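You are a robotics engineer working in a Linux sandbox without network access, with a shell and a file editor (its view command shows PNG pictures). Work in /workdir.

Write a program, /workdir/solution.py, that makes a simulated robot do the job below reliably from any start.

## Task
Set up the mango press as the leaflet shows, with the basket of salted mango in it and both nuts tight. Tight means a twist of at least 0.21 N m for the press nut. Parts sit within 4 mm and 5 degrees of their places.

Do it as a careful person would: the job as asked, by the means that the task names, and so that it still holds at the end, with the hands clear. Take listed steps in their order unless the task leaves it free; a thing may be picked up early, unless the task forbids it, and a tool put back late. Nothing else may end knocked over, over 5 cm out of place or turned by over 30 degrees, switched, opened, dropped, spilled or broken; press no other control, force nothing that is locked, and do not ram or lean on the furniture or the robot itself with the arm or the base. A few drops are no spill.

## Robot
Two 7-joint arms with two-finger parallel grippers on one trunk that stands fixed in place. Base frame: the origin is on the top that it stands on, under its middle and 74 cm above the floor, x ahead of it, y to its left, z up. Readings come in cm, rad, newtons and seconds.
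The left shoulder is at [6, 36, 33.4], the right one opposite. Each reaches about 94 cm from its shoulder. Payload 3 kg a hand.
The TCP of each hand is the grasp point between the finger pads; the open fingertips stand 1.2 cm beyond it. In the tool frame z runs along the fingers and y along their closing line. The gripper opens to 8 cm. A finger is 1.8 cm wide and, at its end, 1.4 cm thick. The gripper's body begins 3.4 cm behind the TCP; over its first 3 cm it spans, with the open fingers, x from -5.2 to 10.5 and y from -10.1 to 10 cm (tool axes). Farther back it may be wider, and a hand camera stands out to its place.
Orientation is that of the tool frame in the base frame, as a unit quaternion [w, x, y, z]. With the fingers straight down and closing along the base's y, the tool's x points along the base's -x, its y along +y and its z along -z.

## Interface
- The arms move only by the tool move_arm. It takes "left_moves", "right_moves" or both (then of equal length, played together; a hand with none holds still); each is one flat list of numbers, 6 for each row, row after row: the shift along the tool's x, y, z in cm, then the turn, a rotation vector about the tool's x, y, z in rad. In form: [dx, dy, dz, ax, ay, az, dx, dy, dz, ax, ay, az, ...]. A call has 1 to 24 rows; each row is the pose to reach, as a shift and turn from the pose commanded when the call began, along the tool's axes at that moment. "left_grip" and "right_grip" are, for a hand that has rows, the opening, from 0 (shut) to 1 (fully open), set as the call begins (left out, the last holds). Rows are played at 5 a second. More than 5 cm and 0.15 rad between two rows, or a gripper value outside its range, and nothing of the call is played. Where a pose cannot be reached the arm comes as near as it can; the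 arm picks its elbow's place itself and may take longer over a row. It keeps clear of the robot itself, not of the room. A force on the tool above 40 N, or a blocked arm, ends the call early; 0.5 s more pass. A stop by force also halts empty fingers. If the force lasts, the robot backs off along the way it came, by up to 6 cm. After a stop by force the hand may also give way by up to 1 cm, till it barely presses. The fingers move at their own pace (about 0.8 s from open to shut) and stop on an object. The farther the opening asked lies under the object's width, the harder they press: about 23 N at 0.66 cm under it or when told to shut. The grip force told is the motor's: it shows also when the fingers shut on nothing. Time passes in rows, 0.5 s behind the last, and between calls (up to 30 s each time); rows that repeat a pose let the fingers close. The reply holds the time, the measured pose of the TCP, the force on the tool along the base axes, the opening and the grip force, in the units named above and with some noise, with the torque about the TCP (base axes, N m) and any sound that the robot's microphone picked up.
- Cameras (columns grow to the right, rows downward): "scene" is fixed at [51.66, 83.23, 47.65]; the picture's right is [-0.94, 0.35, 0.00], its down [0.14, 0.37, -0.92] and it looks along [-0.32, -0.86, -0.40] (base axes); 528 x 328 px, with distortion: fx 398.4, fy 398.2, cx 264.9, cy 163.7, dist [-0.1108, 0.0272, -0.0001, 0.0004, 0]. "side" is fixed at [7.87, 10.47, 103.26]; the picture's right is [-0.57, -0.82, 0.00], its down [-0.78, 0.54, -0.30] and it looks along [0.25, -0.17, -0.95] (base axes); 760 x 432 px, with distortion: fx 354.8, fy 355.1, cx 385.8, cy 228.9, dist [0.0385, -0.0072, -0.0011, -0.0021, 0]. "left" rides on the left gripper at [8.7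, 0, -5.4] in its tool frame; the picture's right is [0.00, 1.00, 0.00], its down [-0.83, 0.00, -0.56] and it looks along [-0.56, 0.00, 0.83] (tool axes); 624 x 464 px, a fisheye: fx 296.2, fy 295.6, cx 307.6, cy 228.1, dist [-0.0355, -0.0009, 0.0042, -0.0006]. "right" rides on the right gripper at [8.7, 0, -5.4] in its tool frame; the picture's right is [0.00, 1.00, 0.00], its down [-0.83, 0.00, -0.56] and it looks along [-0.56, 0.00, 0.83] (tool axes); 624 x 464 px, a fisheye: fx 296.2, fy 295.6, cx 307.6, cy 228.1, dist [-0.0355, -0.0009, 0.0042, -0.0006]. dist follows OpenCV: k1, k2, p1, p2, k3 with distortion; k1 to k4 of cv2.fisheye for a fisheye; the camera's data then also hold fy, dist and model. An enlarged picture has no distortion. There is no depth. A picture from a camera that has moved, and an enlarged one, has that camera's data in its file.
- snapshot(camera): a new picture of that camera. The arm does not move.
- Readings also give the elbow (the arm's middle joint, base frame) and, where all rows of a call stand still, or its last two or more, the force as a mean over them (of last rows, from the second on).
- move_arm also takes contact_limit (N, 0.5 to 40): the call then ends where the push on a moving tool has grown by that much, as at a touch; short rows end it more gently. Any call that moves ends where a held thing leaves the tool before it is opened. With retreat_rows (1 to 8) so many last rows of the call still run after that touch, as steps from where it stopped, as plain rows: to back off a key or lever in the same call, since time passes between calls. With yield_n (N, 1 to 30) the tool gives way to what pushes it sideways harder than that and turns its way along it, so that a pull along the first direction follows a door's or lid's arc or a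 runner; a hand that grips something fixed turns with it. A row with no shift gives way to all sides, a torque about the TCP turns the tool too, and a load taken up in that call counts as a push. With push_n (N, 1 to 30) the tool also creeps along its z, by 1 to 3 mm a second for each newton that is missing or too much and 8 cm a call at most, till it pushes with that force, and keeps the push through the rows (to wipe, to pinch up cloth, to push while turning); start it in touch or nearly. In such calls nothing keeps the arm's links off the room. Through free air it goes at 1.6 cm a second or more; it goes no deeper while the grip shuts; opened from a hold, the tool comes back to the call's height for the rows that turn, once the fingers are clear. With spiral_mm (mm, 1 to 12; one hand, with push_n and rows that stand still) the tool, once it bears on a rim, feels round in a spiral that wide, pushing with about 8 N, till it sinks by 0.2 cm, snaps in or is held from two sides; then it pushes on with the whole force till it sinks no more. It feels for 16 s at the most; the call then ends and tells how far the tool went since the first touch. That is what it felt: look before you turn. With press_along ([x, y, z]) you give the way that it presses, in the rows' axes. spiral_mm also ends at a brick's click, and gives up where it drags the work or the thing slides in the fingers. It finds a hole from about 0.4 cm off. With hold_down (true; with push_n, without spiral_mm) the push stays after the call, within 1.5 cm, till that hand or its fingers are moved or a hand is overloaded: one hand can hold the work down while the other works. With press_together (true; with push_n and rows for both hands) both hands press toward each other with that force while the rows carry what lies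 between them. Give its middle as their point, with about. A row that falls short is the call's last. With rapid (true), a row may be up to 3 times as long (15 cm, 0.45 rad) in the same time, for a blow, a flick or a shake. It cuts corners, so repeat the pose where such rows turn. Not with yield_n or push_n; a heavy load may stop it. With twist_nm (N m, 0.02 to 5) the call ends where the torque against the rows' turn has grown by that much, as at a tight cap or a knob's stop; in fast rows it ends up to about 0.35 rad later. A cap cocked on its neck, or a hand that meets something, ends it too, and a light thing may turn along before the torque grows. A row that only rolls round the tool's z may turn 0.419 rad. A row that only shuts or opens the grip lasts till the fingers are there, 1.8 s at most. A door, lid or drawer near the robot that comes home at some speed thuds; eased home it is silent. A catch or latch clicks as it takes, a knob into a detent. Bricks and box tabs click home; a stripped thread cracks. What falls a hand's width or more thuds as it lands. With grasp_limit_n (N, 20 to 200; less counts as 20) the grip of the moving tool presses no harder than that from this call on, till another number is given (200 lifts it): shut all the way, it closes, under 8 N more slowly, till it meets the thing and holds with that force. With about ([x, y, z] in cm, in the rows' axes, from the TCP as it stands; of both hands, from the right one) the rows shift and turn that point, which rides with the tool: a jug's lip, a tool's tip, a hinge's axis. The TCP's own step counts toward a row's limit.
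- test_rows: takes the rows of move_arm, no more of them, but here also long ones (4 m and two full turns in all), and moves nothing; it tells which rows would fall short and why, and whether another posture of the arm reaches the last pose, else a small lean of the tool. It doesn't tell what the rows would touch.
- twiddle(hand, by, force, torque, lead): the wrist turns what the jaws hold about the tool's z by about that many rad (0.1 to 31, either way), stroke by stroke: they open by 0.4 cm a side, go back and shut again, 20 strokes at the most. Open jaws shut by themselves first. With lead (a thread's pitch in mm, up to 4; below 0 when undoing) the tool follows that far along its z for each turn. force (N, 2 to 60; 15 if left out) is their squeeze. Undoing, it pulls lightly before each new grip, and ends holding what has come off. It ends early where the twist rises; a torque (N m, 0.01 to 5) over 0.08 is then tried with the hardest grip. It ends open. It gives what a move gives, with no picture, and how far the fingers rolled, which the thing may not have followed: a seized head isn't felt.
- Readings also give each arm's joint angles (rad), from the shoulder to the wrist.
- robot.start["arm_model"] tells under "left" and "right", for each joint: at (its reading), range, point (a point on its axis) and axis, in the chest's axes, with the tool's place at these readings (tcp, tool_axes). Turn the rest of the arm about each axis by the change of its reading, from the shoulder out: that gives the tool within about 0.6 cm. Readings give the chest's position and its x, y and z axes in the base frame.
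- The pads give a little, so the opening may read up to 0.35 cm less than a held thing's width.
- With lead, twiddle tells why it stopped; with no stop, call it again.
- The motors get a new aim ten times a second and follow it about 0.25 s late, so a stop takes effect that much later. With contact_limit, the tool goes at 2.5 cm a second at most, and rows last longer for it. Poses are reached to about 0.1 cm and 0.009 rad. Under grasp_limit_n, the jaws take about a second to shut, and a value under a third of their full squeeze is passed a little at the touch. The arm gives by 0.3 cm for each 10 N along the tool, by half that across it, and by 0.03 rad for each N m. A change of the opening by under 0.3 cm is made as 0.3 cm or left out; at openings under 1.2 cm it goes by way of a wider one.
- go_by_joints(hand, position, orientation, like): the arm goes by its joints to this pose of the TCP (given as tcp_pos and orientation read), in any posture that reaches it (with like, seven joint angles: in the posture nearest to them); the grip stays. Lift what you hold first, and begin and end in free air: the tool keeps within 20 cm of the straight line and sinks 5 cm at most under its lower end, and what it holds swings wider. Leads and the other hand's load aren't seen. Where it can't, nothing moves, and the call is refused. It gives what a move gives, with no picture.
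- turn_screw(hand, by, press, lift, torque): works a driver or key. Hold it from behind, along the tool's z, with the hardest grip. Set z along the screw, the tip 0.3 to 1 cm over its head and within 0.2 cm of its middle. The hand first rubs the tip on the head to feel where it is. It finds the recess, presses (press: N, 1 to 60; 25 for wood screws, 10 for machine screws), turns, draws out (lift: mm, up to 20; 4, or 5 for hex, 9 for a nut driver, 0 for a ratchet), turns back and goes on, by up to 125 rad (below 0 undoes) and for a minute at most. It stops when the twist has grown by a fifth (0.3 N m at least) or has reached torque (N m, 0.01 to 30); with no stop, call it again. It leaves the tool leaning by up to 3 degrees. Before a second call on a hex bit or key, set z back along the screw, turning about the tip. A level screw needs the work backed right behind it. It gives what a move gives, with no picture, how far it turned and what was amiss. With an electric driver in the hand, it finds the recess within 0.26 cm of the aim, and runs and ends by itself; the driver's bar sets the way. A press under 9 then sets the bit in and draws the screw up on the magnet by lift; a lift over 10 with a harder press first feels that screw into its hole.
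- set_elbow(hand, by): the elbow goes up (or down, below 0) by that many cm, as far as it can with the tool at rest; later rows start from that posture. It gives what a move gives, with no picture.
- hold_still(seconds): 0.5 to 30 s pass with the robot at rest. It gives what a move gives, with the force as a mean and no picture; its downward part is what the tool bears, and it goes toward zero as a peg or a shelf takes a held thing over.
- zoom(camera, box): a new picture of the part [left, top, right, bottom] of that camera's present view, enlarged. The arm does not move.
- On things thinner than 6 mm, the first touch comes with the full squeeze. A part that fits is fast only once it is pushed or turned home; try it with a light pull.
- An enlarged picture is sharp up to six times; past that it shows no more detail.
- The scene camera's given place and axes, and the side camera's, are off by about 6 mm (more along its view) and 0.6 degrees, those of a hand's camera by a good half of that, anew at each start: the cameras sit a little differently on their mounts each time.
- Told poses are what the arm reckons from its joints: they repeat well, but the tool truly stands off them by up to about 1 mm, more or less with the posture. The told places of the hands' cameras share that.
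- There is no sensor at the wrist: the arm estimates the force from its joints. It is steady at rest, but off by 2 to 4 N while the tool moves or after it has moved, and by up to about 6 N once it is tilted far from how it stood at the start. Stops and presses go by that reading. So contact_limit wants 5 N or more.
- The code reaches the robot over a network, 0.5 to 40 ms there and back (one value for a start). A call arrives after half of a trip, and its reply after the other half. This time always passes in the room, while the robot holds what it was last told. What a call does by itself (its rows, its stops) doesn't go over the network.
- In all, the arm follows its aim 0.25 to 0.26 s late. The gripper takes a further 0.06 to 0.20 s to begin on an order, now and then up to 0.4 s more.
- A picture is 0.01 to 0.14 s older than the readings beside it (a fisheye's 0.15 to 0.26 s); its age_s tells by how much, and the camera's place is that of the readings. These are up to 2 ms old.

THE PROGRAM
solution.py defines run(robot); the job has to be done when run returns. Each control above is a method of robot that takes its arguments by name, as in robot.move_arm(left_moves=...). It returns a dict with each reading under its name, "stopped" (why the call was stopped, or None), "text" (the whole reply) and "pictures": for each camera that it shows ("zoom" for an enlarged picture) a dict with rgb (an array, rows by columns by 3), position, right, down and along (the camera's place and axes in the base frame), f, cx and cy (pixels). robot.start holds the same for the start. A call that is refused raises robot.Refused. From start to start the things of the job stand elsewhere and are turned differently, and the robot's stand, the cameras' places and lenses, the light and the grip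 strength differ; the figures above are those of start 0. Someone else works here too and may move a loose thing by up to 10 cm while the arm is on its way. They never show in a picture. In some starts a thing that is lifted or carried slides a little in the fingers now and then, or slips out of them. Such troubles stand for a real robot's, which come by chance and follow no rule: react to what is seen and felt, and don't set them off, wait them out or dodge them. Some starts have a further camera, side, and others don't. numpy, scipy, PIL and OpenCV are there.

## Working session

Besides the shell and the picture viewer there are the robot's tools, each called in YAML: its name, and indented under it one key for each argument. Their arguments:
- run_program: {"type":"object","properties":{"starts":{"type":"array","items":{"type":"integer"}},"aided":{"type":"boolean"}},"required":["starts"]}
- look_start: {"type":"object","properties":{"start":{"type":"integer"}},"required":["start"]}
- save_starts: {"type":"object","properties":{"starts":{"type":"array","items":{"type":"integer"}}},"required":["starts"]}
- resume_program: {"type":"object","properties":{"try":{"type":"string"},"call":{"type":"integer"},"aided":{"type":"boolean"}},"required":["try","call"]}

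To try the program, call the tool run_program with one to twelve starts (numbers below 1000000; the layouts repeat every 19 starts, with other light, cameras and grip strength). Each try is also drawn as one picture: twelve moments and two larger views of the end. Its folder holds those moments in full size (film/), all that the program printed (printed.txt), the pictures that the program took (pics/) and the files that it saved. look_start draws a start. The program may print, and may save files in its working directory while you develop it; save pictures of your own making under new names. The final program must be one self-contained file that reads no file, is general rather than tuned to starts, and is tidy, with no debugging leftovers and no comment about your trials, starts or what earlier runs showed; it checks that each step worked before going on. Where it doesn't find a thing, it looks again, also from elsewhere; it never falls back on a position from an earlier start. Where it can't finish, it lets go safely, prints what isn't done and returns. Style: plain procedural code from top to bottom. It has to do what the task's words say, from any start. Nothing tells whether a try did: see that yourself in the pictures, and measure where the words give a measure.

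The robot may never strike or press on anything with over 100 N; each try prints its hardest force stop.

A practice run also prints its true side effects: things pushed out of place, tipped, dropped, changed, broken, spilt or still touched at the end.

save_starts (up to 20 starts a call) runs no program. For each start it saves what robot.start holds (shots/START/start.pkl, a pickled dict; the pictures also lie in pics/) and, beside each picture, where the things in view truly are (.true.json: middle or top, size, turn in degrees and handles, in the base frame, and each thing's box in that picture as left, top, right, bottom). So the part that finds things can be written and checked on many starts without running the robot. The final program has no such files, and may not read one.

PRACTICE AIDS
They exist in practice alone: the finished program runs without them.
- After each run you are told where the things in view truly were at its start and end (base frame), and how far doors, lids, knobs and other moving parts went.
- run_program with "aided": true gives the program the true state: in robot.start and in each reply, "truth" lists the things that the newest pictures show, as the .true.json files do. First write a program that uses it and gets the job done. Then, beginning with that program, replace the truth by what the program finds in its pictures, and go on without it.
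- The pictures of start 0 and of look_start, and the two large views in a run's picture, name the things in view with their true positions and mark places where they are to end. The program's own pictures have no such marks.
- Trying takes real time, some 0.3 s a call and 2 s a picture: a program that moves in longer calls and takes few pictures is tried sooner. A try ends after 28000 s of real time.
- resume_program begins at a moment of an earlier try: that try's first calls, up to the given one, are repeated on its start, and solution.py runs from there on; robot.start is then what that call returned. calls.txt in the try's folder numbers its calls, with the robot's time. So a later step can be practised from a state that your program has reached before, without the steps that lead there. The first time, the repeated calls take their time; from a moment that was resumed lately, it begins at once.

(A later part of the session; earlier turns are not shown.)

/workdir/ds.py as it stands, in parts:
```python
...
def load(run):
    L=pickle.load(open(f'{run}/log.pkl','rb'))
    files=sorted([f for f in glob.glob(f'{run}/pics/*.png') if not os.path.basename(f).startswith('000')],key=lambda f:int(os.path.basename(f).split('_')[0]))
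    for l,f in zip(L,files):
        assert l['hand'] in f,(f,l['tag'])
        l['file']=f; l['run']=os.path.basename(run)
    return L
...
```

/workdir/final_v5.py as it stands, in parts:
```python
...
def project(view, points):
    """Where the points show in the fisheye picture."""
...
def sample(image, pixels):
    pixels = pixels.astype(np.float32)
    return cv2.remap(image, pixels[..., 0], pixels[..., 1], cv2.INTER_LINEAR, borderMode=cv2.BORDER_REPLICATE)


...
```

```bash
cd /workdir && ls runs/073_start146/pics | tail -150 | grep png | tr '\n' ' ' | cut -c1-1500; echo; grep -n snapshot runs/073_start146/calls.txt | awk '{print NR": "$1" "$2}' | sed -n '44,64p'; cat runs/076_start146/calls.txt | sed -n '410,440p' | tr '\n' ';'
```

```text
194_left.png 198_left.png 214_right.png 221_right.png 231_right.png 234_right.png 239_right.png 246_right.png 250_right.png 260_right.png 265_right.png 274_right.png 278_right.png 282_right.png 289_right.png 294_right.png 305_left.png 313_left.png 329_left.png 335_left.png 343_left.png 352_left.png 355_left.png 359_left.png 366_left.png 369_left.png 372_left.png 376_left.png 384_left.png 388_left.png 395_left.png 400_left.png 409_left.png 416_left.png 432_left.png 438_left.png 446_left.png 454_left.png 487_right.png 493_right.png 500_right.png 509_right.png 512_right.png 515_right.png 519_right.png 525_right.png 529_right.png 540_right.png 554_right.png 568_right.png 582_right.png 596_right.png 610_right.png 628_right.png 645_right.png 663_right.png 678_right.png 685_right.png 692_right.png 701_right.png 704_right.png 707_right.png 711_right.png 718_right.png 722_right.png 727_right.png 739_right.png 753_right.png 764_right.png 778_right.png 791_right.png 803_right.png 815_right.png 827_right.png 843_right.png 

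44: 305:305 378.2
45: 314:314 389.6
46: 317:317 393.4
47: 321:321 396.9
48: 327:327 404.4
49: 330:330 407.0
50: 333:333 409.2
51: 337:337 412.6
52: 344:344 423.1
53: 348:348 426.3
54: 355:355 432.4
55: 360:360 442.2
56: 368:368 451.3
57: 375:375 462.7
58: 390:390 478.6
59: 396:396 483.4
60: 403:403 494.7
61: 411:411 506.0
62: 442:442 557.6
63: 448:448 561.9
64: 455:455 573.4
410 506.0 s hold_still;411 506.0 s snapshot;412 507.3 s move_arm;413 508.8 s move_arm;414 511.1 s move_arm;415 513.2 s move_arm;416 514.6 s move_arm;417 517.8 s go_by_joints;418 519.3 s move_arm;419 522.4 s go_by_joints;420 526.5 s move_arm;421 527.2 s move_arm;422 528.0 s move_arm;423 528.7 s move_arm;424 533.0 s move_arm;425 533.7 s move_arm;426 534.5 s move_arm;427 535.2 s move_arm;428 540.7 s move_arm;429 546.7 s move_arm;430 548.2 s move_arm;431 551.7 s go_by_joints;432 554.2 s move_arm;433 557.3 s go_by_joints;434 559.0 s move_arm;435 561.0 s hold_still;436 562.2 s move_arm;437 563.2 s hold_still;
```

```bash
cd /workdir && python3 - <<'E'
import cv2, numpy as np, json
t=[]
for n in ('446_left','454_left','487_right','493_right','500_right','509_right'):
    im=cv2.imread(f'runs/073_start146/pics/{n}.png'); j=json.load(open(f'runs/073_start146/pics/{n}.json'))
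    print(n,np.round(j['position'],1))
    cv2.putText(im,n,(5,20),0,.7,(0,255,255),2); t.append(im)
cv2.imwrite('m.png',np.vstack([np.hstack(t[:3]),np.hstack(t[3:])]))
E
```

```text
446_left [ 35.8 -13.   11.6]
454_left [ 33.9 -15.2  27.8]
487_right [ 25.6 -23.1  26.3]
493_right [ 29.8 -14.   26.4]
500_right [ 29.7 -14.1  10.2]
509_right [ 29.7 -14.   26.4]
```

View /workdir/m.png

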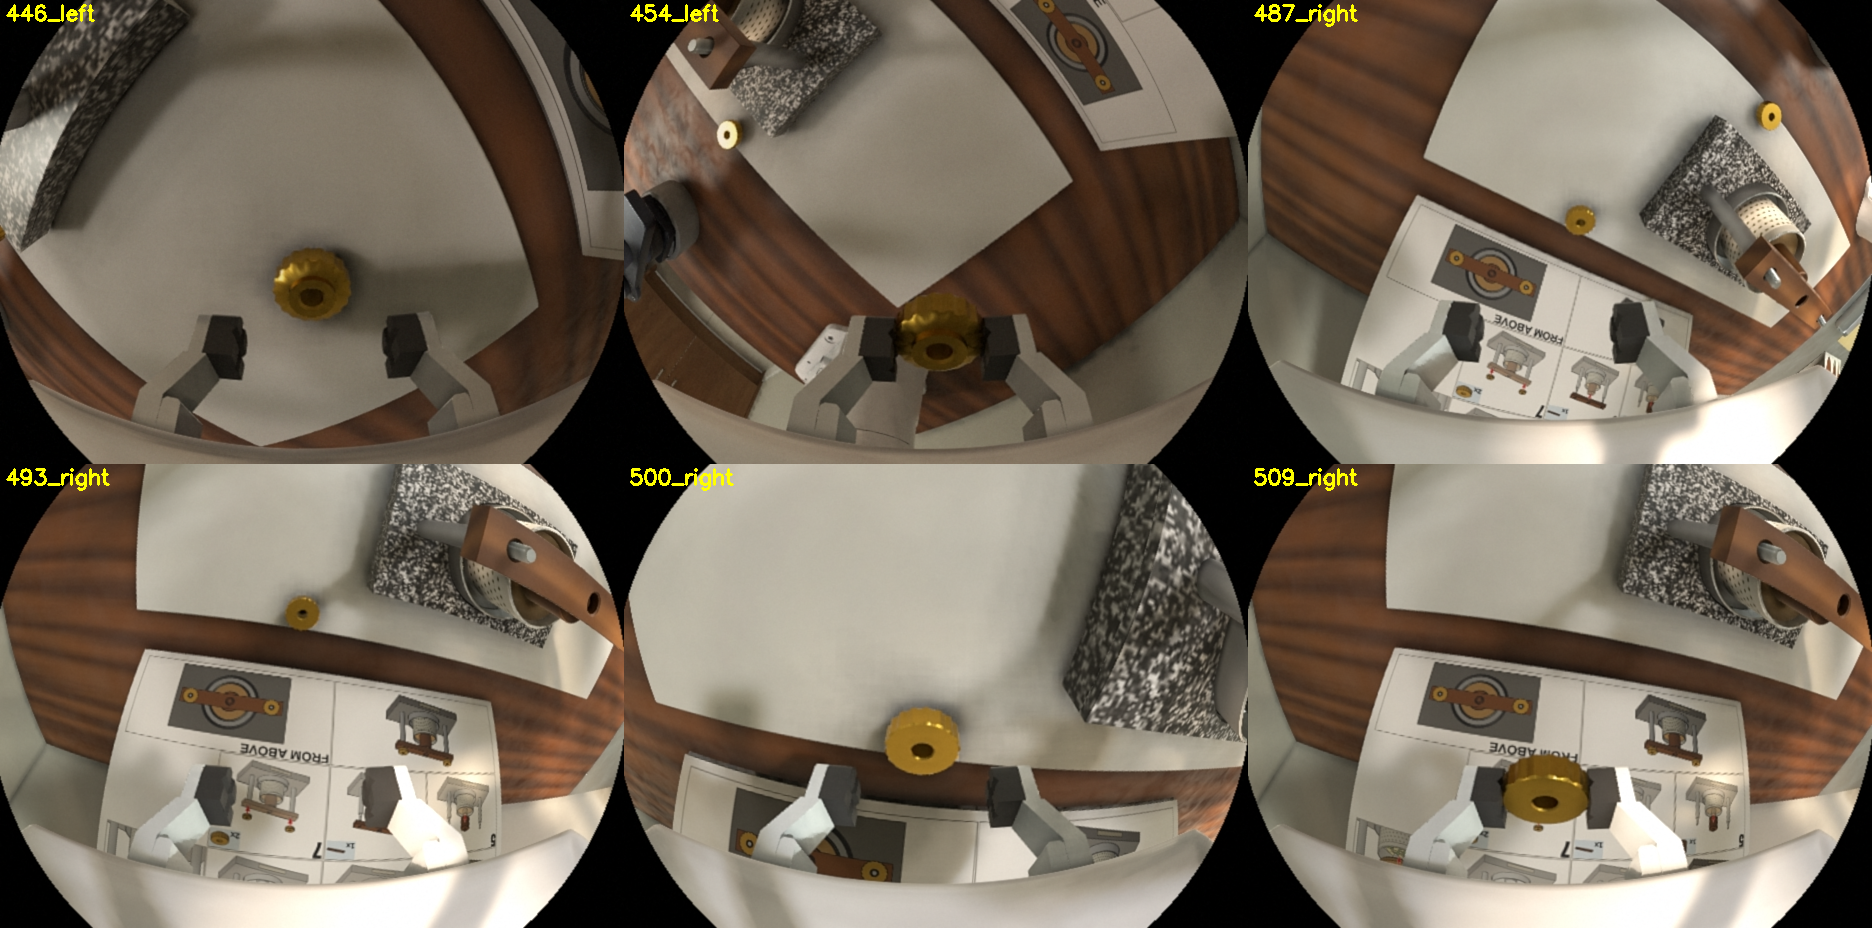

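```bash
cd /workdir && python3 - <<'E'
import cv2, numpy as np, json, glob, importlib.util
sp=importlib.util.spec_from_file_location('s','final_v5.py'); S=importlib.util.module_from_spec(sp); sp.loader.exec_module(S)
for f in sorted(glob.glob('runs/073_start146/pics/*.png')):
    n=f.split('/')[-1][:-4]
    if not n[:3].isdigit() or not 370<int(n[:3])<600 or n[4:] not in('left','right'): continue
    j=json.load(open(f[:-4]+'.json')); im=cv2.imread(f).astype(np.float32)
    told=np.eye(4); told[:3]=np.column_stack([j[k] for k in ('right','down','along','position')])
    v=S.Record(lens=j,eye=told)
    out=[]
    for y in (-18,-8,4):
        xs=np.arange(37,47,0.05); P=np.stack([xs,0*xs+y,0*xs+0.4],-1)
        px=S.project(v,P)
        if (np.linalg.norm(px-[312,232],axis=1)>295).any() or (px<3).any() or (px[:,1]>330).any(): out.append(None); continue
        g=S.sample(im,px[None])[0][:,1]; d=np.gradient(cv2.GaussianBlur(g[:,None],(0,0),2)[:,0])
        out.append((round(xs[d.argmin()],2),round(xs[d.argmax()],2),round(xs[d.argmax()]-xs[d.argmin()],2)))
    if any(out): print(n,np.round(j['position']).tolist(),[o and tuple(map(float,o)) for o in out])
E
```

```text
372_left [34.0, 12.0, 26.0] [(45.85, 44.9, -0.95), (45.15, 44.65, -0.5), (46.3, 44.45, -1.85)]
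376_left [34.0, 12.0, 24.0] [(46.0, 44.95, -1.05), (41.9, 44.7, 2.8), (46.45, 44.5, -1.95)]
384_left [28.0, 12.0, 21.0] [None, (40.75, 44.8, 4.05), (40.7, 44.65, 3.95)]
388_left [28.0, 12.0, 26.0] [(40.65, 44.9, 4.25), (40.6, 44.75, 4.15), (40.55, 44.55, 4.0)]
395_left [25.0, -24.0, 26.0] [(40.0, 44.2, 4.2), (39.95, 44.1, 4.15), (39.9, 43.8, 3.9)]
400_left [25.0, -24.0, 10.0] [None, (40.9, 45.1, 4.2), None]
409_left [28.0, -16.0, 28.0] [(40.55, 44.9, 4.35), (40.5, 44.7, 4.2), None]
416_left [29.0, -13.0, 12.0] [(41.1, 45.55, 4.45), None, None]
432_left [28.0, -16.0, 28.0] [(40.55, 44.9, 4.35), (40.5, 44.7, 4.2), None]
438_left [34.0, -15.0, 28.0] [(40.5, 44.9, 4.4), None, None]
446_left [36.0, -13.0, 12.0] [(40.65, 45.25, 4.6), None, None]
454_left [34.0, -15.0, 28.0] [(40.5, 44.95, 4.45), None, None]
487_right [26.0, -23.0, 26.0] [(40.2, 44.55, 4.35), (40.25, 44.55, 4.3), (40.25, 44.45, 4.2)]
493_right [30.0, -14.0, 26.0] [(40.05, 44.45, 4.4), (40.05, 44.4, 4.35), (40.1, 44.4, 4.3)]
509_right [30.0, -14.0, 26.0] [(40.05, 44.5, 4.45), (40.05, 44.45, 4.4), (40.1, 44.4, 4.3)]
512_right [30.0, -14.0, 26.0] [(40.0, 44.45, 4.45), (40.05, 44.4, 4.35), (40.05, 44.35, 4.3)]
515_right [28.0, 3.0, 27.0] [None, None, (40.45, 44.75, 4.3)]
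519_right [28.0, 3.0, 24.0] [None, None, (40.4, 44.7, 4.3)]
525_right [28.0, 3.0, 23.0] [None, None, (40.4, 44.7, 4.3)]
529_right [28.0, 3.0, 28.0] [None, None, (40.45, 44.75, 4.3)]
554_right [31.0, 3.0, 26.0] [None, None, (40.45, 44.8, 4.35)]
568_right [31.0, 3.0, 27.0] [None, None, (40.45, 44.8, 4.35)]
582_right [31.0, 3.0, 26.0] [None, None, (40.45, 44.8, 4.35)]
596_right [31.0, 3.0, 26.0] [None, None, (40.4, 44.8, 4.4)]
```

```bash
cd /workdir && cat > solution.py <<'E'
def show(tag, s):
    print(tag, s["stopped"], [(s[h + "_tcp_pos"], s[h + "_opening"], s[h + "_wrist_force"], s[h + "_gripper_force"]) for h in ("left", "right")])
def run(robot):
    show("at", robot.hold_still(seconds=0.5))
    for c in ("left", "right", "scene"):
        s = robot.snapshot(camera=c)
        print([(t["centre"], t["tilt"]) for t in s["truth"] if "nut" in t["name"] and t["centre"][2] > 20])
    show("shut", robot.move_arm(right_moves=[0.0] * 6, right_grip=0.0, grasp_limit_n=200))
    show("open", robot.move_arm(left_moves=[0.0] * 6, left_grip=4.9 / 8, grasp_limit_n=200))
    robot.snapshot(camera="right")
E
```

```text
(no output)
```

resume_program:
  try: "073_start146"
  call: 427
  aided: true

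```text
start 146: the program ran to its end; ended at 540 s after 7 calls; force stops 0; side effects: press nut0 is still touched; picture: runs/077_start146/film.png
truly, at the start (base frame, cm): brine dish middle [33.2, 22.8, 2.1], turned -90.0 degrees; mango basket middle [33.8, -16.2, 4.3], turned -90.0 degrees; pressing plate middle [21.0, 21.8, 2.3], turned -90.0 degrees; pressure block middle [32.0, 32.7, 3.5], turned -116.0 degrees; press bar middle [18.8, -18.9, 1.6], turned -90.0 degrees; press nut middle [33.3, -26.8, 1.5], turned 42.0 degrees; press nut middle [17.1, -2.5, 1.5], turned -106.0 degrees; mango press leaflet middle [53.8, -8.0, 13.3], turned -89.0 degrees; press bed middle [28.0, 3.3, 8.6], turned -90.0 degrees; press work board middle [28.0, 3.3, 0.4], turned -90.0 degrees
truly, at the end (base frame, cm): brine dish middle [28.0, 3.3, 4.2], turned -121.0 degrees; mango basket middle [28.0, 3.3, 6.8], turned -66.0 degrees; pressing plate middle [28.0, 3.3, 10.0], turned -65.0 degrees; pressure block middle [28.1, 3.3, 12.0], turned -121.0 degrees; press bar middle [28.0, 3.2, 14.6], turned -90.0 degrees; press nut middle [39.9, 0.7, 33.9], turned -179.0 degrees; press nut middle [17.1, -2.5, 1.5], turned -106.0 degrees; mango press leaflet middle [53.8, -8.0, 13.3], turned -89.0 degrees; press bed middle [28.0, 3.3, 8.6], turned -90.0 degrees; press work board middle [28.0, 3.3, 0.4], turned -90.0 degrees
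at None [([40.01, 1.54, 33.99], 2.88, [-0.6, -0.3, -1.9], 32.1), ([40.05, -0.27, 33.9], 4.9, [-3.0, -0.7, -1.0], 0.0)]
[([40.1, 0.7, 34.1], 89)]
[([40.1, 0.7, 34.1], 89)]
[([40.1, 0.7, 34.1], 89)]
shut None [([39.99, 1.55, 33.94], 2.86, [-1.9, -0.2, -4.5], 31.7), ([40.08, -0.26, 33.99], 2.86, [-2.0, -1.3, 1.9], 31.9)]
open None [([40.0, 1.52, 34.06], 4.86, [-0.3, -1.0, -1.5], 0.1), ([40.02, -0.29, 33.92], 2.86, [-3.0, 0.4, -1.7], 31.8)]
```

```bash
cd /workdir && cat > solution.py <<'E'
def show(tag, s):
    print(tag, round(s["time_s"], 1), s["stopped"], [(s[h + "_opening"], s[h + "_wrist_force"]) for h in ("left", "right")])
def run(robot):
    giver, taker = "left", "right"
    for i in range(14):
        s = robot.move_arm(**{taker + "_moves": [0.0] * 6, taker + "_grip": 0.0}, grasp_limit_n=200)
        show("shut " + taker, s)
        if s["stopped"] or s[taker + "_opening"] < 2:
            print(s["text"]); break
        s = robot.move_arm(**{giver + "_moves": [0.0] * 6, giver + "_grip": 4.9 / 8}, grasp_limit_n=200)
        if s["stopped"]:
            show("open " + giver, s); print(s["text"]); break
        giver, taker = taker, giver
    robot.snapshot(camera="right")
E
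```

```text
(no output)
```

resume_program:
  try: "073_start146"
  call: 427
  aided: true

```text
start 146: the program ran to its end; ended at 568 s after 29 calls; force stops 0; side effects: press nut0 is still touched; picture: runs/078_start146/film.png
truly, at the start (base frame, cm): brine dish middle [33.2, 22.8, 2.1], turned -90.0 degrees; mango basket middle [33.8, -16.2, 4.3], turned -90.0 degrees; pressing plate middle [21.0, 21.8, 2.3], turned -90.0 degrees; pressure block middle [32.0, 32.7, 3.5], turned -116.0 degrees; press bar middle [18.8, -18.9, 1.6], turned -90.0 degrees; press nut middle [33.3, -26.8, 1.5], turned 42.0 degrees; press nut middle [17.1, -2.5, 1.5], turned -106.0 degrees; mango press leaflet middle [53.8, -8.0, 13.3], turned -89.0 degrees; press bed middle [28.0, 3.3, 8.6], turned -90.0 degrees; press work board middle [28.0, 3.3, 0.4], turned -90.0 degrees
truly, at the end (base frame, cm): brine dish middle [28.0, 3.3, 4.2], turned -121.0 degrees; mango basket middle [28.0, 3.3, 6.8], turned -66.0 degrees; pressing plate middle [28.0, 3.3, 10.0], turned -65.0 degrees; pressure block middle [28.1, 3.3, 12.0], turned -121.0 degrees; press bar middle [28.0, 3.2, 14.6], turned -90.0 degrees; press nut middle [39.9, 0.7, 34.0], turned -179.0 degrees; press nut middle [17.1, -2.5, 1.5], turned -106.0 degrees; mango press leaflet middle [53.8, -8.0, 13.3], turned -89.0 degrees; press bed middle [28.0, 3.3, 8.6], turned -90.0 degrees; press work board middle [28.0, 3.3, 0.4], turned -90.0 degrees
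shut right 537.3 None [(2.86, [-0.7, -0.5, -5.4]), (2.86, [-2.3, -0.8, 1.4])]
shut left 539.5 None [(2.86, [0.6, -0.3, -2.5]), (2.86, [-3.0, -0.3, -1.6])]
shut right 541.6 None [(2.86, [0.1, -0.2, -1.8]), (2.86, [-2.5, -0.5, -1.5])]
shut left 543.5 None [(2.86, [0.0, -0.3, -1.8]), (2.86, [-2.5, -0.3, -1.7])]
shut right 546.0 None [(2.86, [-0.1, -0.3, -1.8]), (2.86, [-2.4, -0.2, -1.5])]
shut left 548.1 None [(2.86, [0.0, -0.2, -1.8]), (2.86, [-2.6, -0.4, -1.6])]
shut right 550.5 None [(2.86, [0.7, -1.0, -1.5]), (2.86, [-2.6, -1.4, -1.6])]
shut left 553.0 None [(2.86, [-0.4, -1.0, -1.9]), (2.86, [-1.1, -2.3, -2.4])]
shut right 555.4 None [(2.86, [0.8, 0.2, -1.2]), (2.86, [-3.7, -2.1, -3.5])]
shut left 557.9 None [(2.86, [0.5, 0.3, -1.3]), (2.86, [-3.5, -1.6, -2.8])]
shut right 560.2 None [(2.86, [0.4, 0.9, -1.5]), (2.86, [-4.4, -2.3, -1.2])]
shut left 562.5 None [(2.86, [3.5, -0.6, -2.2]), (2.86, [-4.1, -1.8, -0.2])]
shut right 564.5 None [(2.86, [0.7, -0.1, -0.9]), (2.86, [-2.6, 0.1, -1.8])]
shut left 566.8 None [(2.86, [-0.1, -0.2, -0.9]), (2.86, [-1.5, 0.2, -1.7])]
```

```bash
cd /workdir && cp final_v5.py solution.py && cmp solution.py runs/073_start146/solution.py && echo identical
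```

```text
identical
```

run_program:
  starts: [151,152,153,154,155,156,157,158,159,160]

```text
start 151: the program ran to its end; ended at 1044 s after 598 calls; force stops 0; side effects: none; picture: runs/079_start151/film.png
truly, at the start (base frame, cm): brine dish middle [33.2, 27.8, 2.1], turned -90.0 degrees; mango basket middle [33.7, -9.5, 4.3], turned -111.0 degrees; pressing plate middle [22.2, 24.8, 2.3], turned -76.0 degrees; pressure block middle [31.6, 37.1, 3.5], turned -137.0 degrees; press bar middle [17.3, -17.4, 1.6], turned 109.0 degrees; press nut middle [25.0, -12.5, 1.5], turned -75.0 degrees; press nut middle [31.4, -22.1, 1.5], turned 158.0 degrees; mango press leaflet middle [55.3, 9.6, 13.3], turned -90.0 degrees; press bed middle [28.0, 8.3, 8.6], turned -90.0 degrees
truly, at the end (base frame, cm): brine dish middle [28.1, 8.4, 4.2], turned -76.0 degrees; mango basket middle [28.0, 8.4, 6.8], turned -35.0 degrees; pressing plate middle [28.1, 8.3, 10.0], turned -37.0 degrees; pressure block middle [28.1, 8.3, 12.0], turned -142.0 degrees; press bar middle [28.0, 8.3, 14.6], turned 89.0 degrees; press nut middle [28.1, 16.2, 16.1], turned -78.0 degrees; press nut middle [27.9, 0.6, 16.1], turned 150.0 degrees; mango press leaflet middle [55.3, 9.6, 13.3], turned -90.0 degrees
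The mango press is set up, and both nuts are tight.

start 152: the program ran to its end; ended at 959 s after 571 calls; force stops 0; side effects: none; picture: runs/079_start152/film.png
truly, at the start (base frame, cm): brine dish middle [38.2, 22.8, 2.1], turned -90.0 degrees; mango basket middle [38.8, -16.2, 4.3], turned -90.0 degrees; pressing plate middle [26.0, 23.5, 2.3], turned 113.0 degrees; pressure block middle [41.0, 32.1, 3.5], turned -174.0 degrees; press bar middle [23.8, -18.9, 1.6], turned -90.0 degrees; press nut middle [28.8, -26.6, 1.5], turned 44.0 degrees; press nut middle [41.6, -27.4, 1.5], turned -121.0 degrees; mango press leaflet middle [58.2, 4.0, 13.3], turned -86.0 degrees; press bed middle [33.0, 3.3, 8.6], turned -90.0 degrees; press work board middle [33.0, 3.3, 0.4], turned -90.0 degrees
truly, at the end (base frame, cm): brine dish middle [33.1, 3.3, 4.2], turned -123.0 degrees; mango basket middle [33.1, 3.4, 6.8], turned -90.0 degrees; pressing plate middle [33.2, 3.4, 10.0], turned 122.0 degrees; pressure block middle [33.1, 3.4, 12.0], turned 150.0 degrees; press bar middle [33.0, 3.3, 14.6], turned -90.0 degrees; press nut middle [33.1, 11.2, 16.1], turned 28.0 degrees; press nut middle [32.9, -4.4, 16.1], turned -63.0 degrees; mango press leaflet middle [58.2, 4.0, 13.3], turned -86.0 degrees
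The mango press is set up, and both nuts are tight.

start 153: the program ran to its end; ended at 1112 s after 682 calls; force stops 0; side effects: none; picture: runs/079_start153/film.png
truly, at the start (base frame, cm): brine dish middle [38.2, 22.8, 2.1], turned -90.0 degrees; mango basket middle [38.8, -16.2, 4.3], turned -90.0 degrees; pressing plate middle [27.1, 23.9, 2.3], turned -175.0 degrees; pressure block middle [26.8, 33.9, 3.5], turned 39.0 degrees; press bar middle [23.8, -18.9, 1.6], turned -90.0 degrees; press nut middle [22.0, -1.2, 1.5], turned 27.0 degrees; press nut middle [31.2, -11.7, 1.5], turned -154.0 degrees; mango press leaflet middle [58.2, 2.5, 13.3], turned -95.0 degrees
truly, at the end (base frame, cm): brine dish middle [33.0, 3.3, 4.2], turned -154.0 degrees; mango basket middle [33.0, 3.2, 6.8], turned -58.0 degrees; pressing plate middle [32.9, 3.3, 10.0], turned -167.0 degrees; pressure block middle [33.0, 3.3, 12.0], turned 48.0 degrees; press bar middle [32.9, 3.2, 14.6], turned -91.0 degrees; press nut middle [33.1, 11.1, 16.1], turned -36.0 degrees; press nut middle [32.8, -4.5, 16.1], turned -168.0 degrees; mango press leaflet middle [58.2, 2.5, 13.3], turned -95.0 degrees
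Trying the dish again: while lifting the dish: stopped in row 7 (right hand): the held thing left the tool.
Trying the dish again: the dish has been moved.
Trying the basket again: while lifting the basket: stopped in row 7 (left hand): the held thing left the tool.
Trying the plate again: while lifting the plate: stopped in row 10 (right hand): the held thing left the tool.
Trying the plate again: while lifting the plate: stopped in row 12 (right hand): the held thing left the tool.
The mango press is set up, and both nuts are tight.

start 154: the program ran to its end; ended at 1034 s after 609 calls; force stops 0; side effects: none; picture: runs/079_start154/film.png
truly, at the start (base frame, cm): brine dish middle [38.2, 17.8, 2.1], turned -90.0 degrees; mango basket middle [38.8, -21.2, 4.3], turned -90.0 degrees; pressing plate middle [23.8, 16.2, 2.3], turned -34.0 degrees; pressure block middle [23.0, 27.1, 3.5], turned -172.0 degrees; press bar middle [23.8, -23.9, 1.6], turned -90.0 degrees; press nut middle [28.6, -21.6, 1.5], turned -103.0 degrees; press nut middle [40.9, -32.0, 1.5], turned -165.0 degrees; mango press leaflet middle [59.6, 3.7, 13.3], turned -95.0 degrees; press bed middle [33.0, -1.7, 8.6], turned -90.0 degrees; press work board middle [33.0, -1.7, 0.4], turned -90.0 degrees
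truly, at the end (base frame, cm): brine dish middle [33.0, -1.7, 4.2], turned -168.0 degrees; mango basket middle [32.9, -1.8, 6.8], turned -61.0 degrees; pressing plate middle [32.9, -1.7, 10.0], turned -10.0 degrees; pressure block middle [32.9, -1.7, 12.0], turned -163.0 degrees; press bar middle [32.9, -1.7, 14.6], turned -91.0 degrees; press nut middle [33.0, 6.1, 16.1], turned -106.0 degrees; press nut middle [32.9, -9.5, 16.1], turned -133.0 degrees; mango press leaflet middle [59.6, 3.7, 13.3], turned -95.0 degrees
Trying the nut again: the nut has been moved.
The mango press is set up, and both nuts are tight.

start 155: the program ran to its end; ended at 1017 s after 590 calls; force stops 0; side effects: none; picture: runs/079_start155/film.png
truly, at the start (base frame, cm): brine dish middle [38.2, 22.8, 2.1], turned -90.0 degrees; mango basket middle [38.8, -16.2, 4.3], turned -90.0 degrees; pressing plate middle [26.0, 21.8, 2.3], turned -90.0 degrees; pressure block middle [22.2, 13.8, 3.5], turned -158.0 degrees; press bar middle [23.8, -18.9, 1.6], turned -90.0 degrees; press nut middle [22.4, -3.8, 1.5], turned 80.0 degrees; press nut middle [30.5, -25.7, 1.5], turned -90.0 degrees; mango press leaflet middle [56.8, -4.5, 13.3], turned -89.0 degrees; press bed middle [33.0, 3.3, 8.6], turned -90.0 degrees; press work board middle [33.0, 3.3, 0.4], turned -90.0 degrees
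truly, at the end (base frame, cm): brine dish middle [32.7, 3.3, 4.2], turned -78.0 degrees; mango basket middle [32.7, 3.3, 6.8], turned -90.0 degrees; pressing plate middle [32.6, 3.3, 10.0], turned -66.0 degrees; pressure block middle [32.6, 3.2, 12.0], turned 136.0 degrees; press bar middle [32.7, 3.2, 14.6], turned -91.0 degrees; press nut middle [32.6, -4.5, 16.1], turned -28.0 degrees; press nut middle [32.9, 11.1, 16.1], turned -98.0 degrees; mango press leaflet middle [56.8, -4.5, 13.3], turned -89.0 degrees
The mango press is set up, and both nuts are tight.

start 156: the program ran to its end; ended at 1092 s after 709 calls; force stops 0; side effects: none; picture: runs/079_start156/film.png
truly, at the start (base frame, cm): brine dish middle [38.2, 22.8, 2.1], turned -90.0 degrees; mango basket middle [40.3, -16.1, 4.3], turned -113.0 degrees; pressing plate middle [24.0, 22.7, 2.3], turned 83.0 degrees; pressure block middle [21.3, 32.7, 3.5], turned -58.0 degrees; press bar middle [23.8, -18.9, 1.6], turned -90.0 degrees; press nut middle [29.5, -23.6, 1.5], turned -26.0 degrees; press nut middle [39.0, -26.3, 1.5], turned 78.0 degrees; mango press leaflet middle [58.7, 0.0, 13.3], turned -87.0 degrees
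truly, at the end (base frame, cm): brine dish middle [33.1, 3.2, 4.2], turned -124.0 degrees; mango basket middle [33.1, 3.3, 6.8], turned -117.0 degrees; pressing plate middle [33.1, 3.2, 10.0], turned 78.0 degrees; pressure block middle [33.0, 3.2, 12.0], turned -61.0 degrees; press bar middle [33.0, 3.2, 14.6], turned -91.0 degrees; press nut middle [33.2, 11.0, 16.1], turned -38.0 degrees; press nut middle [32.8, -4.6, 16.1], turned 103.0 degrees; mango press leaflet middle [58.7, 0.0, 13.3], turned -87.0 degrees
Trying the block again: while lifting the block: stopped in row 5 (right hand): the held thing left the tool.
Trying the nut again: while bringing the nut to the press: stopped in row 6 (right hand): the held thing left the tool.
Trying the nut again: the nut has been moved.
The mango press is set up, and both nuts are tight.

start 157: the program ran to its end; ended at 1454 s after 1101 calls; force stops 0; side effects: none; picture: runs/079_start157/film.png
truly, at the start (base frame, cm): brine dish middle [38.2, 22.8, 2.1], turned -90.0 degrees; mango basket middle [38.8, -16.2, 4.3], turned -90.0 degrees; pressing plate middle [26.5, 19.8, 2.3], turned 81.0 degrees; pressure block middle [22.1, 10.9, 3.5], turned -45.0 degrees; press bar middle [23.8, -26.6, 1.6], turned 55.0 degrees; press nut middle [23.1, -2.6, 1.5], turned 125.0 degrees; press nut middle [33.6, -26.1, 1.5], turned 171.0 degrees; mango press leaflet middle [57.9, 9.7, 13.3], turned -89.0 degrees; press bed middle [33.0, 3.3, 8.6], turned -90.0 degrees; press work board middle [33.0, 3.3, 0.4], turned -90.0 degrees
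truly, at the end (base frame, cm): brine dish middle [33.1, 3.3, 4.2], turned -76.0 degrees; mango basket middle [33.1, 3.3, 6.8], turned -89.0 degrees; pressing plate middle [33.1, 3.3, 10.0], turned 104.0 degrees; pressure block middle [33.0, 3.3, 12.0], turned 5.0 degrees; press bar middle [37.6, -6.3, 4.3], turned 45.0 degrees; press nut middle [23.1, -2.6, 1.5], turned 125.0 degrees; press nut middle [33.6, -26.1, 1.5], turned 171.0 degrees; mango press leaflet middle [57.9, 9.7, 13.3], turned -89.0 degrees
Trying the plate again: the plate has been moved.
Trying the bar again: while bringing the bar to the press: stopped in row 12 (left hand): the held thing left the tool.
Trying the bar again: the bar is no longer where it was.
Trying the bar again: the bar has been moved.
Trying the bar again: the bar is no longer where it was.
Trying the bar again: neither hand can get at the bar.
Trying the bar again: the bar is no longer where it was.
Trying the bar again: the bar is no longer where it was.
Trying the bar again: neither hand can get at the bar.
Trying the bar again: the bar has been moved.
Trying the bar again: the bar has been moved.
Trying the bar again: the bar is no longer where it was.
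Trying the bar again: the bar has been moved.
Trying the bar again: the bar is no longer where it was.
Trying the bar again: neither hand can get at the bar.
Trying the bar again: neither hand can get at the bar.
Trying the bar again: the bar is no longer where it was.
Trying the bar again: neither hand can get at the bar.
Trying the bar again: the bar is no longer where it was.
Trying the bar again: the bar is no longer where it was.
Trying the bar again: the bar is no longer where it was.
Trying the bar again: the bar has been moved.
Trying the bar again: the bar has been moved.
Trying the bar again: neither hand can get at the bar.
Trying the bar again: the bar is no longer where it was.
Stopped: the bar has been moved. Not done: bar, nut, nut.

start 158: the program ran to its end; ended at 996 s after 597 calls; force stops 0; side effects: none; picture: runs/079_start158/film.png
truly, at the start (base frame, cm): brine dish middle [38.2, 22.8, 2.1], turned -90.0 degrees; mango basket middle [38.8, -16.2, 4.3], turned -90.0 degrees; pressing plate middle [24.7, 23.6, 2.3], turned 31.0 degrees; pressure block middle [39.0, 32.4, 3.5], turned 145.0 degrees; press bar middle [23.8, -18.9, 1.6], turned -90.0 degrees; press nut middle [31.7, -20.8, 1.5], turned 176.0 degrees; press nut middle [39.6, -23.9, 1.5], turned -145.0 degrees; mango press leaflet middle [59.0, 4.2, 13.3], turned -83.0 degrees; press bed middle [33.0, 3.3, 8.6], turned -90.0 degrees; press work board middle [33.0, 3.3, 0.4], turned -90.0 degrees
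truly, at the end (base frame, cm): brine dish middle [32.7, 3.2, 4.2], turned -124.0 degrees; mango basket middle [32.6, 3.2, 6.8], turned -91.0 degrees; pressing plate middle [32.5, 3.2, 10.0], turned 39.0 degrees; pressure block middle [32.5, 3.3, 12.0], turned 109.0 degrees; press bar middle [32.6, 3.2, 14.6], turned -92.0 degrees; press nut middle [32.5, -4.6, 16.1], turned 150.0 degrees; press nut middle [32.9, 11.0, 16.1], turned -89.0 degrees; mango press leaflet middle [59.0, 4.2, 13.3], turned -83.0 degrees
The mango press is set up, and both nuts are tight.

start 159: the program ran to its end; ended at 1085 s after 666 calls; force stops 0; side effects: none; picture: runs/079_start159/film.png
truly, at the start (base frame, cm): brine dish middle [38.2, 22.8, 2.1], turned -90.0 degrees; mango basket middle [38.8, -16.2, 4.3], turned -90.0 degrees; pressing plate middle [21.6, 22.0, 2.3], turned 5.0 degrees; pressure block middle [26.0, 31.6, 3.5], turned -90.0 degrees; press bar middle [23.8, -18.9, 1.6], turned -90.0 degrees; press nut middle [30.9, -20.9, 1.5], turned -31.0 degrees; press nut middle [39.6, -27.1, 1.5], turned 117.0 degrees; mango press leaflet middle [57.4, 3.0, 13.3], turned -92.0 degrees; press bed middle [33.0, 3.3, 8.6], turned -90.0 degrees; press work board middle [33.0, 3.3, 0.4], turned -90.0 degrees
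truly, at the end (base frame, cm): brine dish middle [32.6, 3.3, 4.2], turned -124.0 degrees; mango basket middle [32.6, 3.4, 6.8], turned -92.0 degrees; pressing plate middle [32.5, 3.3, 10.0], turned 31.0 degrees; pressure block middle [32.5, 3.3, 12.0], turned -75.0 degrees; press bar middle [32.6, 3.4, 14.6], turned -90.0 degrees; press nut middle [32.6, -4.5, 16.1], turned -48.0 degrees; press nut middle [32.6, 11.1, 16.1], turned 173.0 degrees; mango press leaflet middle [57.4, 3.0, 13.3], turned -92.0 degrees
Trying the dish again: while lifting the dish: stopped in row 5 (right hand): the held thing left the tool.
Trying the dish again: the dish has been moved.
Trying the block again: while lifting the block: stopped in row 8 (right hand): the held thing left the tool.
Trying the bar again: while lifting the bar: stopped in row 13 (left hand): the held thing left the tool.
The mango press is set up, and both nuts are tight.

start 160: the program ran to its end; ended at 1037 s after 585 calls; force stops 0; side effects: none; picture: runs/079_start160/film.png
truly, at the start (base frame, cm): brine dish middle [38.2, 22.8, 2.1], turned -90.0 degrees; mango basket middle [37.4, -15.3, 4.3], turned -90.0 degrees; pressing plate middle [21.7, 21.8, 2.3], turned 29.0 degrees; pressure block middle [37.6, 32.8, 3.5], turned -131.0 degrees; press bar middle [23.8, -18.9, 1.6], turned -90.0 degrees; press nut middle [30.0, -13.2, 1.5], turned -90.0 degrees; press nut middle [28.5, -24.0, 1.5], turned -171.0 degrees; mango press leaflet middle [57.7, 9.5, 13.3], turned -93.0 degrees
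truly, at the end (base frame, cm): brine dish middle [33.0, 3.4, 4.2], turned -122.0 degrees; mango basket middle [32.9, 3.4, 6.8], turned -89.0 degrees; pressing plate middle [33.0, 3.3, 10.0], turned 39.0 degrees; pressure block middle [33.0, 3.4, 12.0], turned -151.0 degrees; press bar middle [32.9, 3.3, 14.6], turned -90.0 degrees; press nut middle [32.9, -4.5, 16.1], turned -94.0 degrees; press nut middle [33.0, 11.1, 16.1], turned 176.0 degrees; mango press leaflet middle [57.7, 9.5, 13.3], turned -93.0 degrees
The mango press is set up, and both nuts are tight.
```

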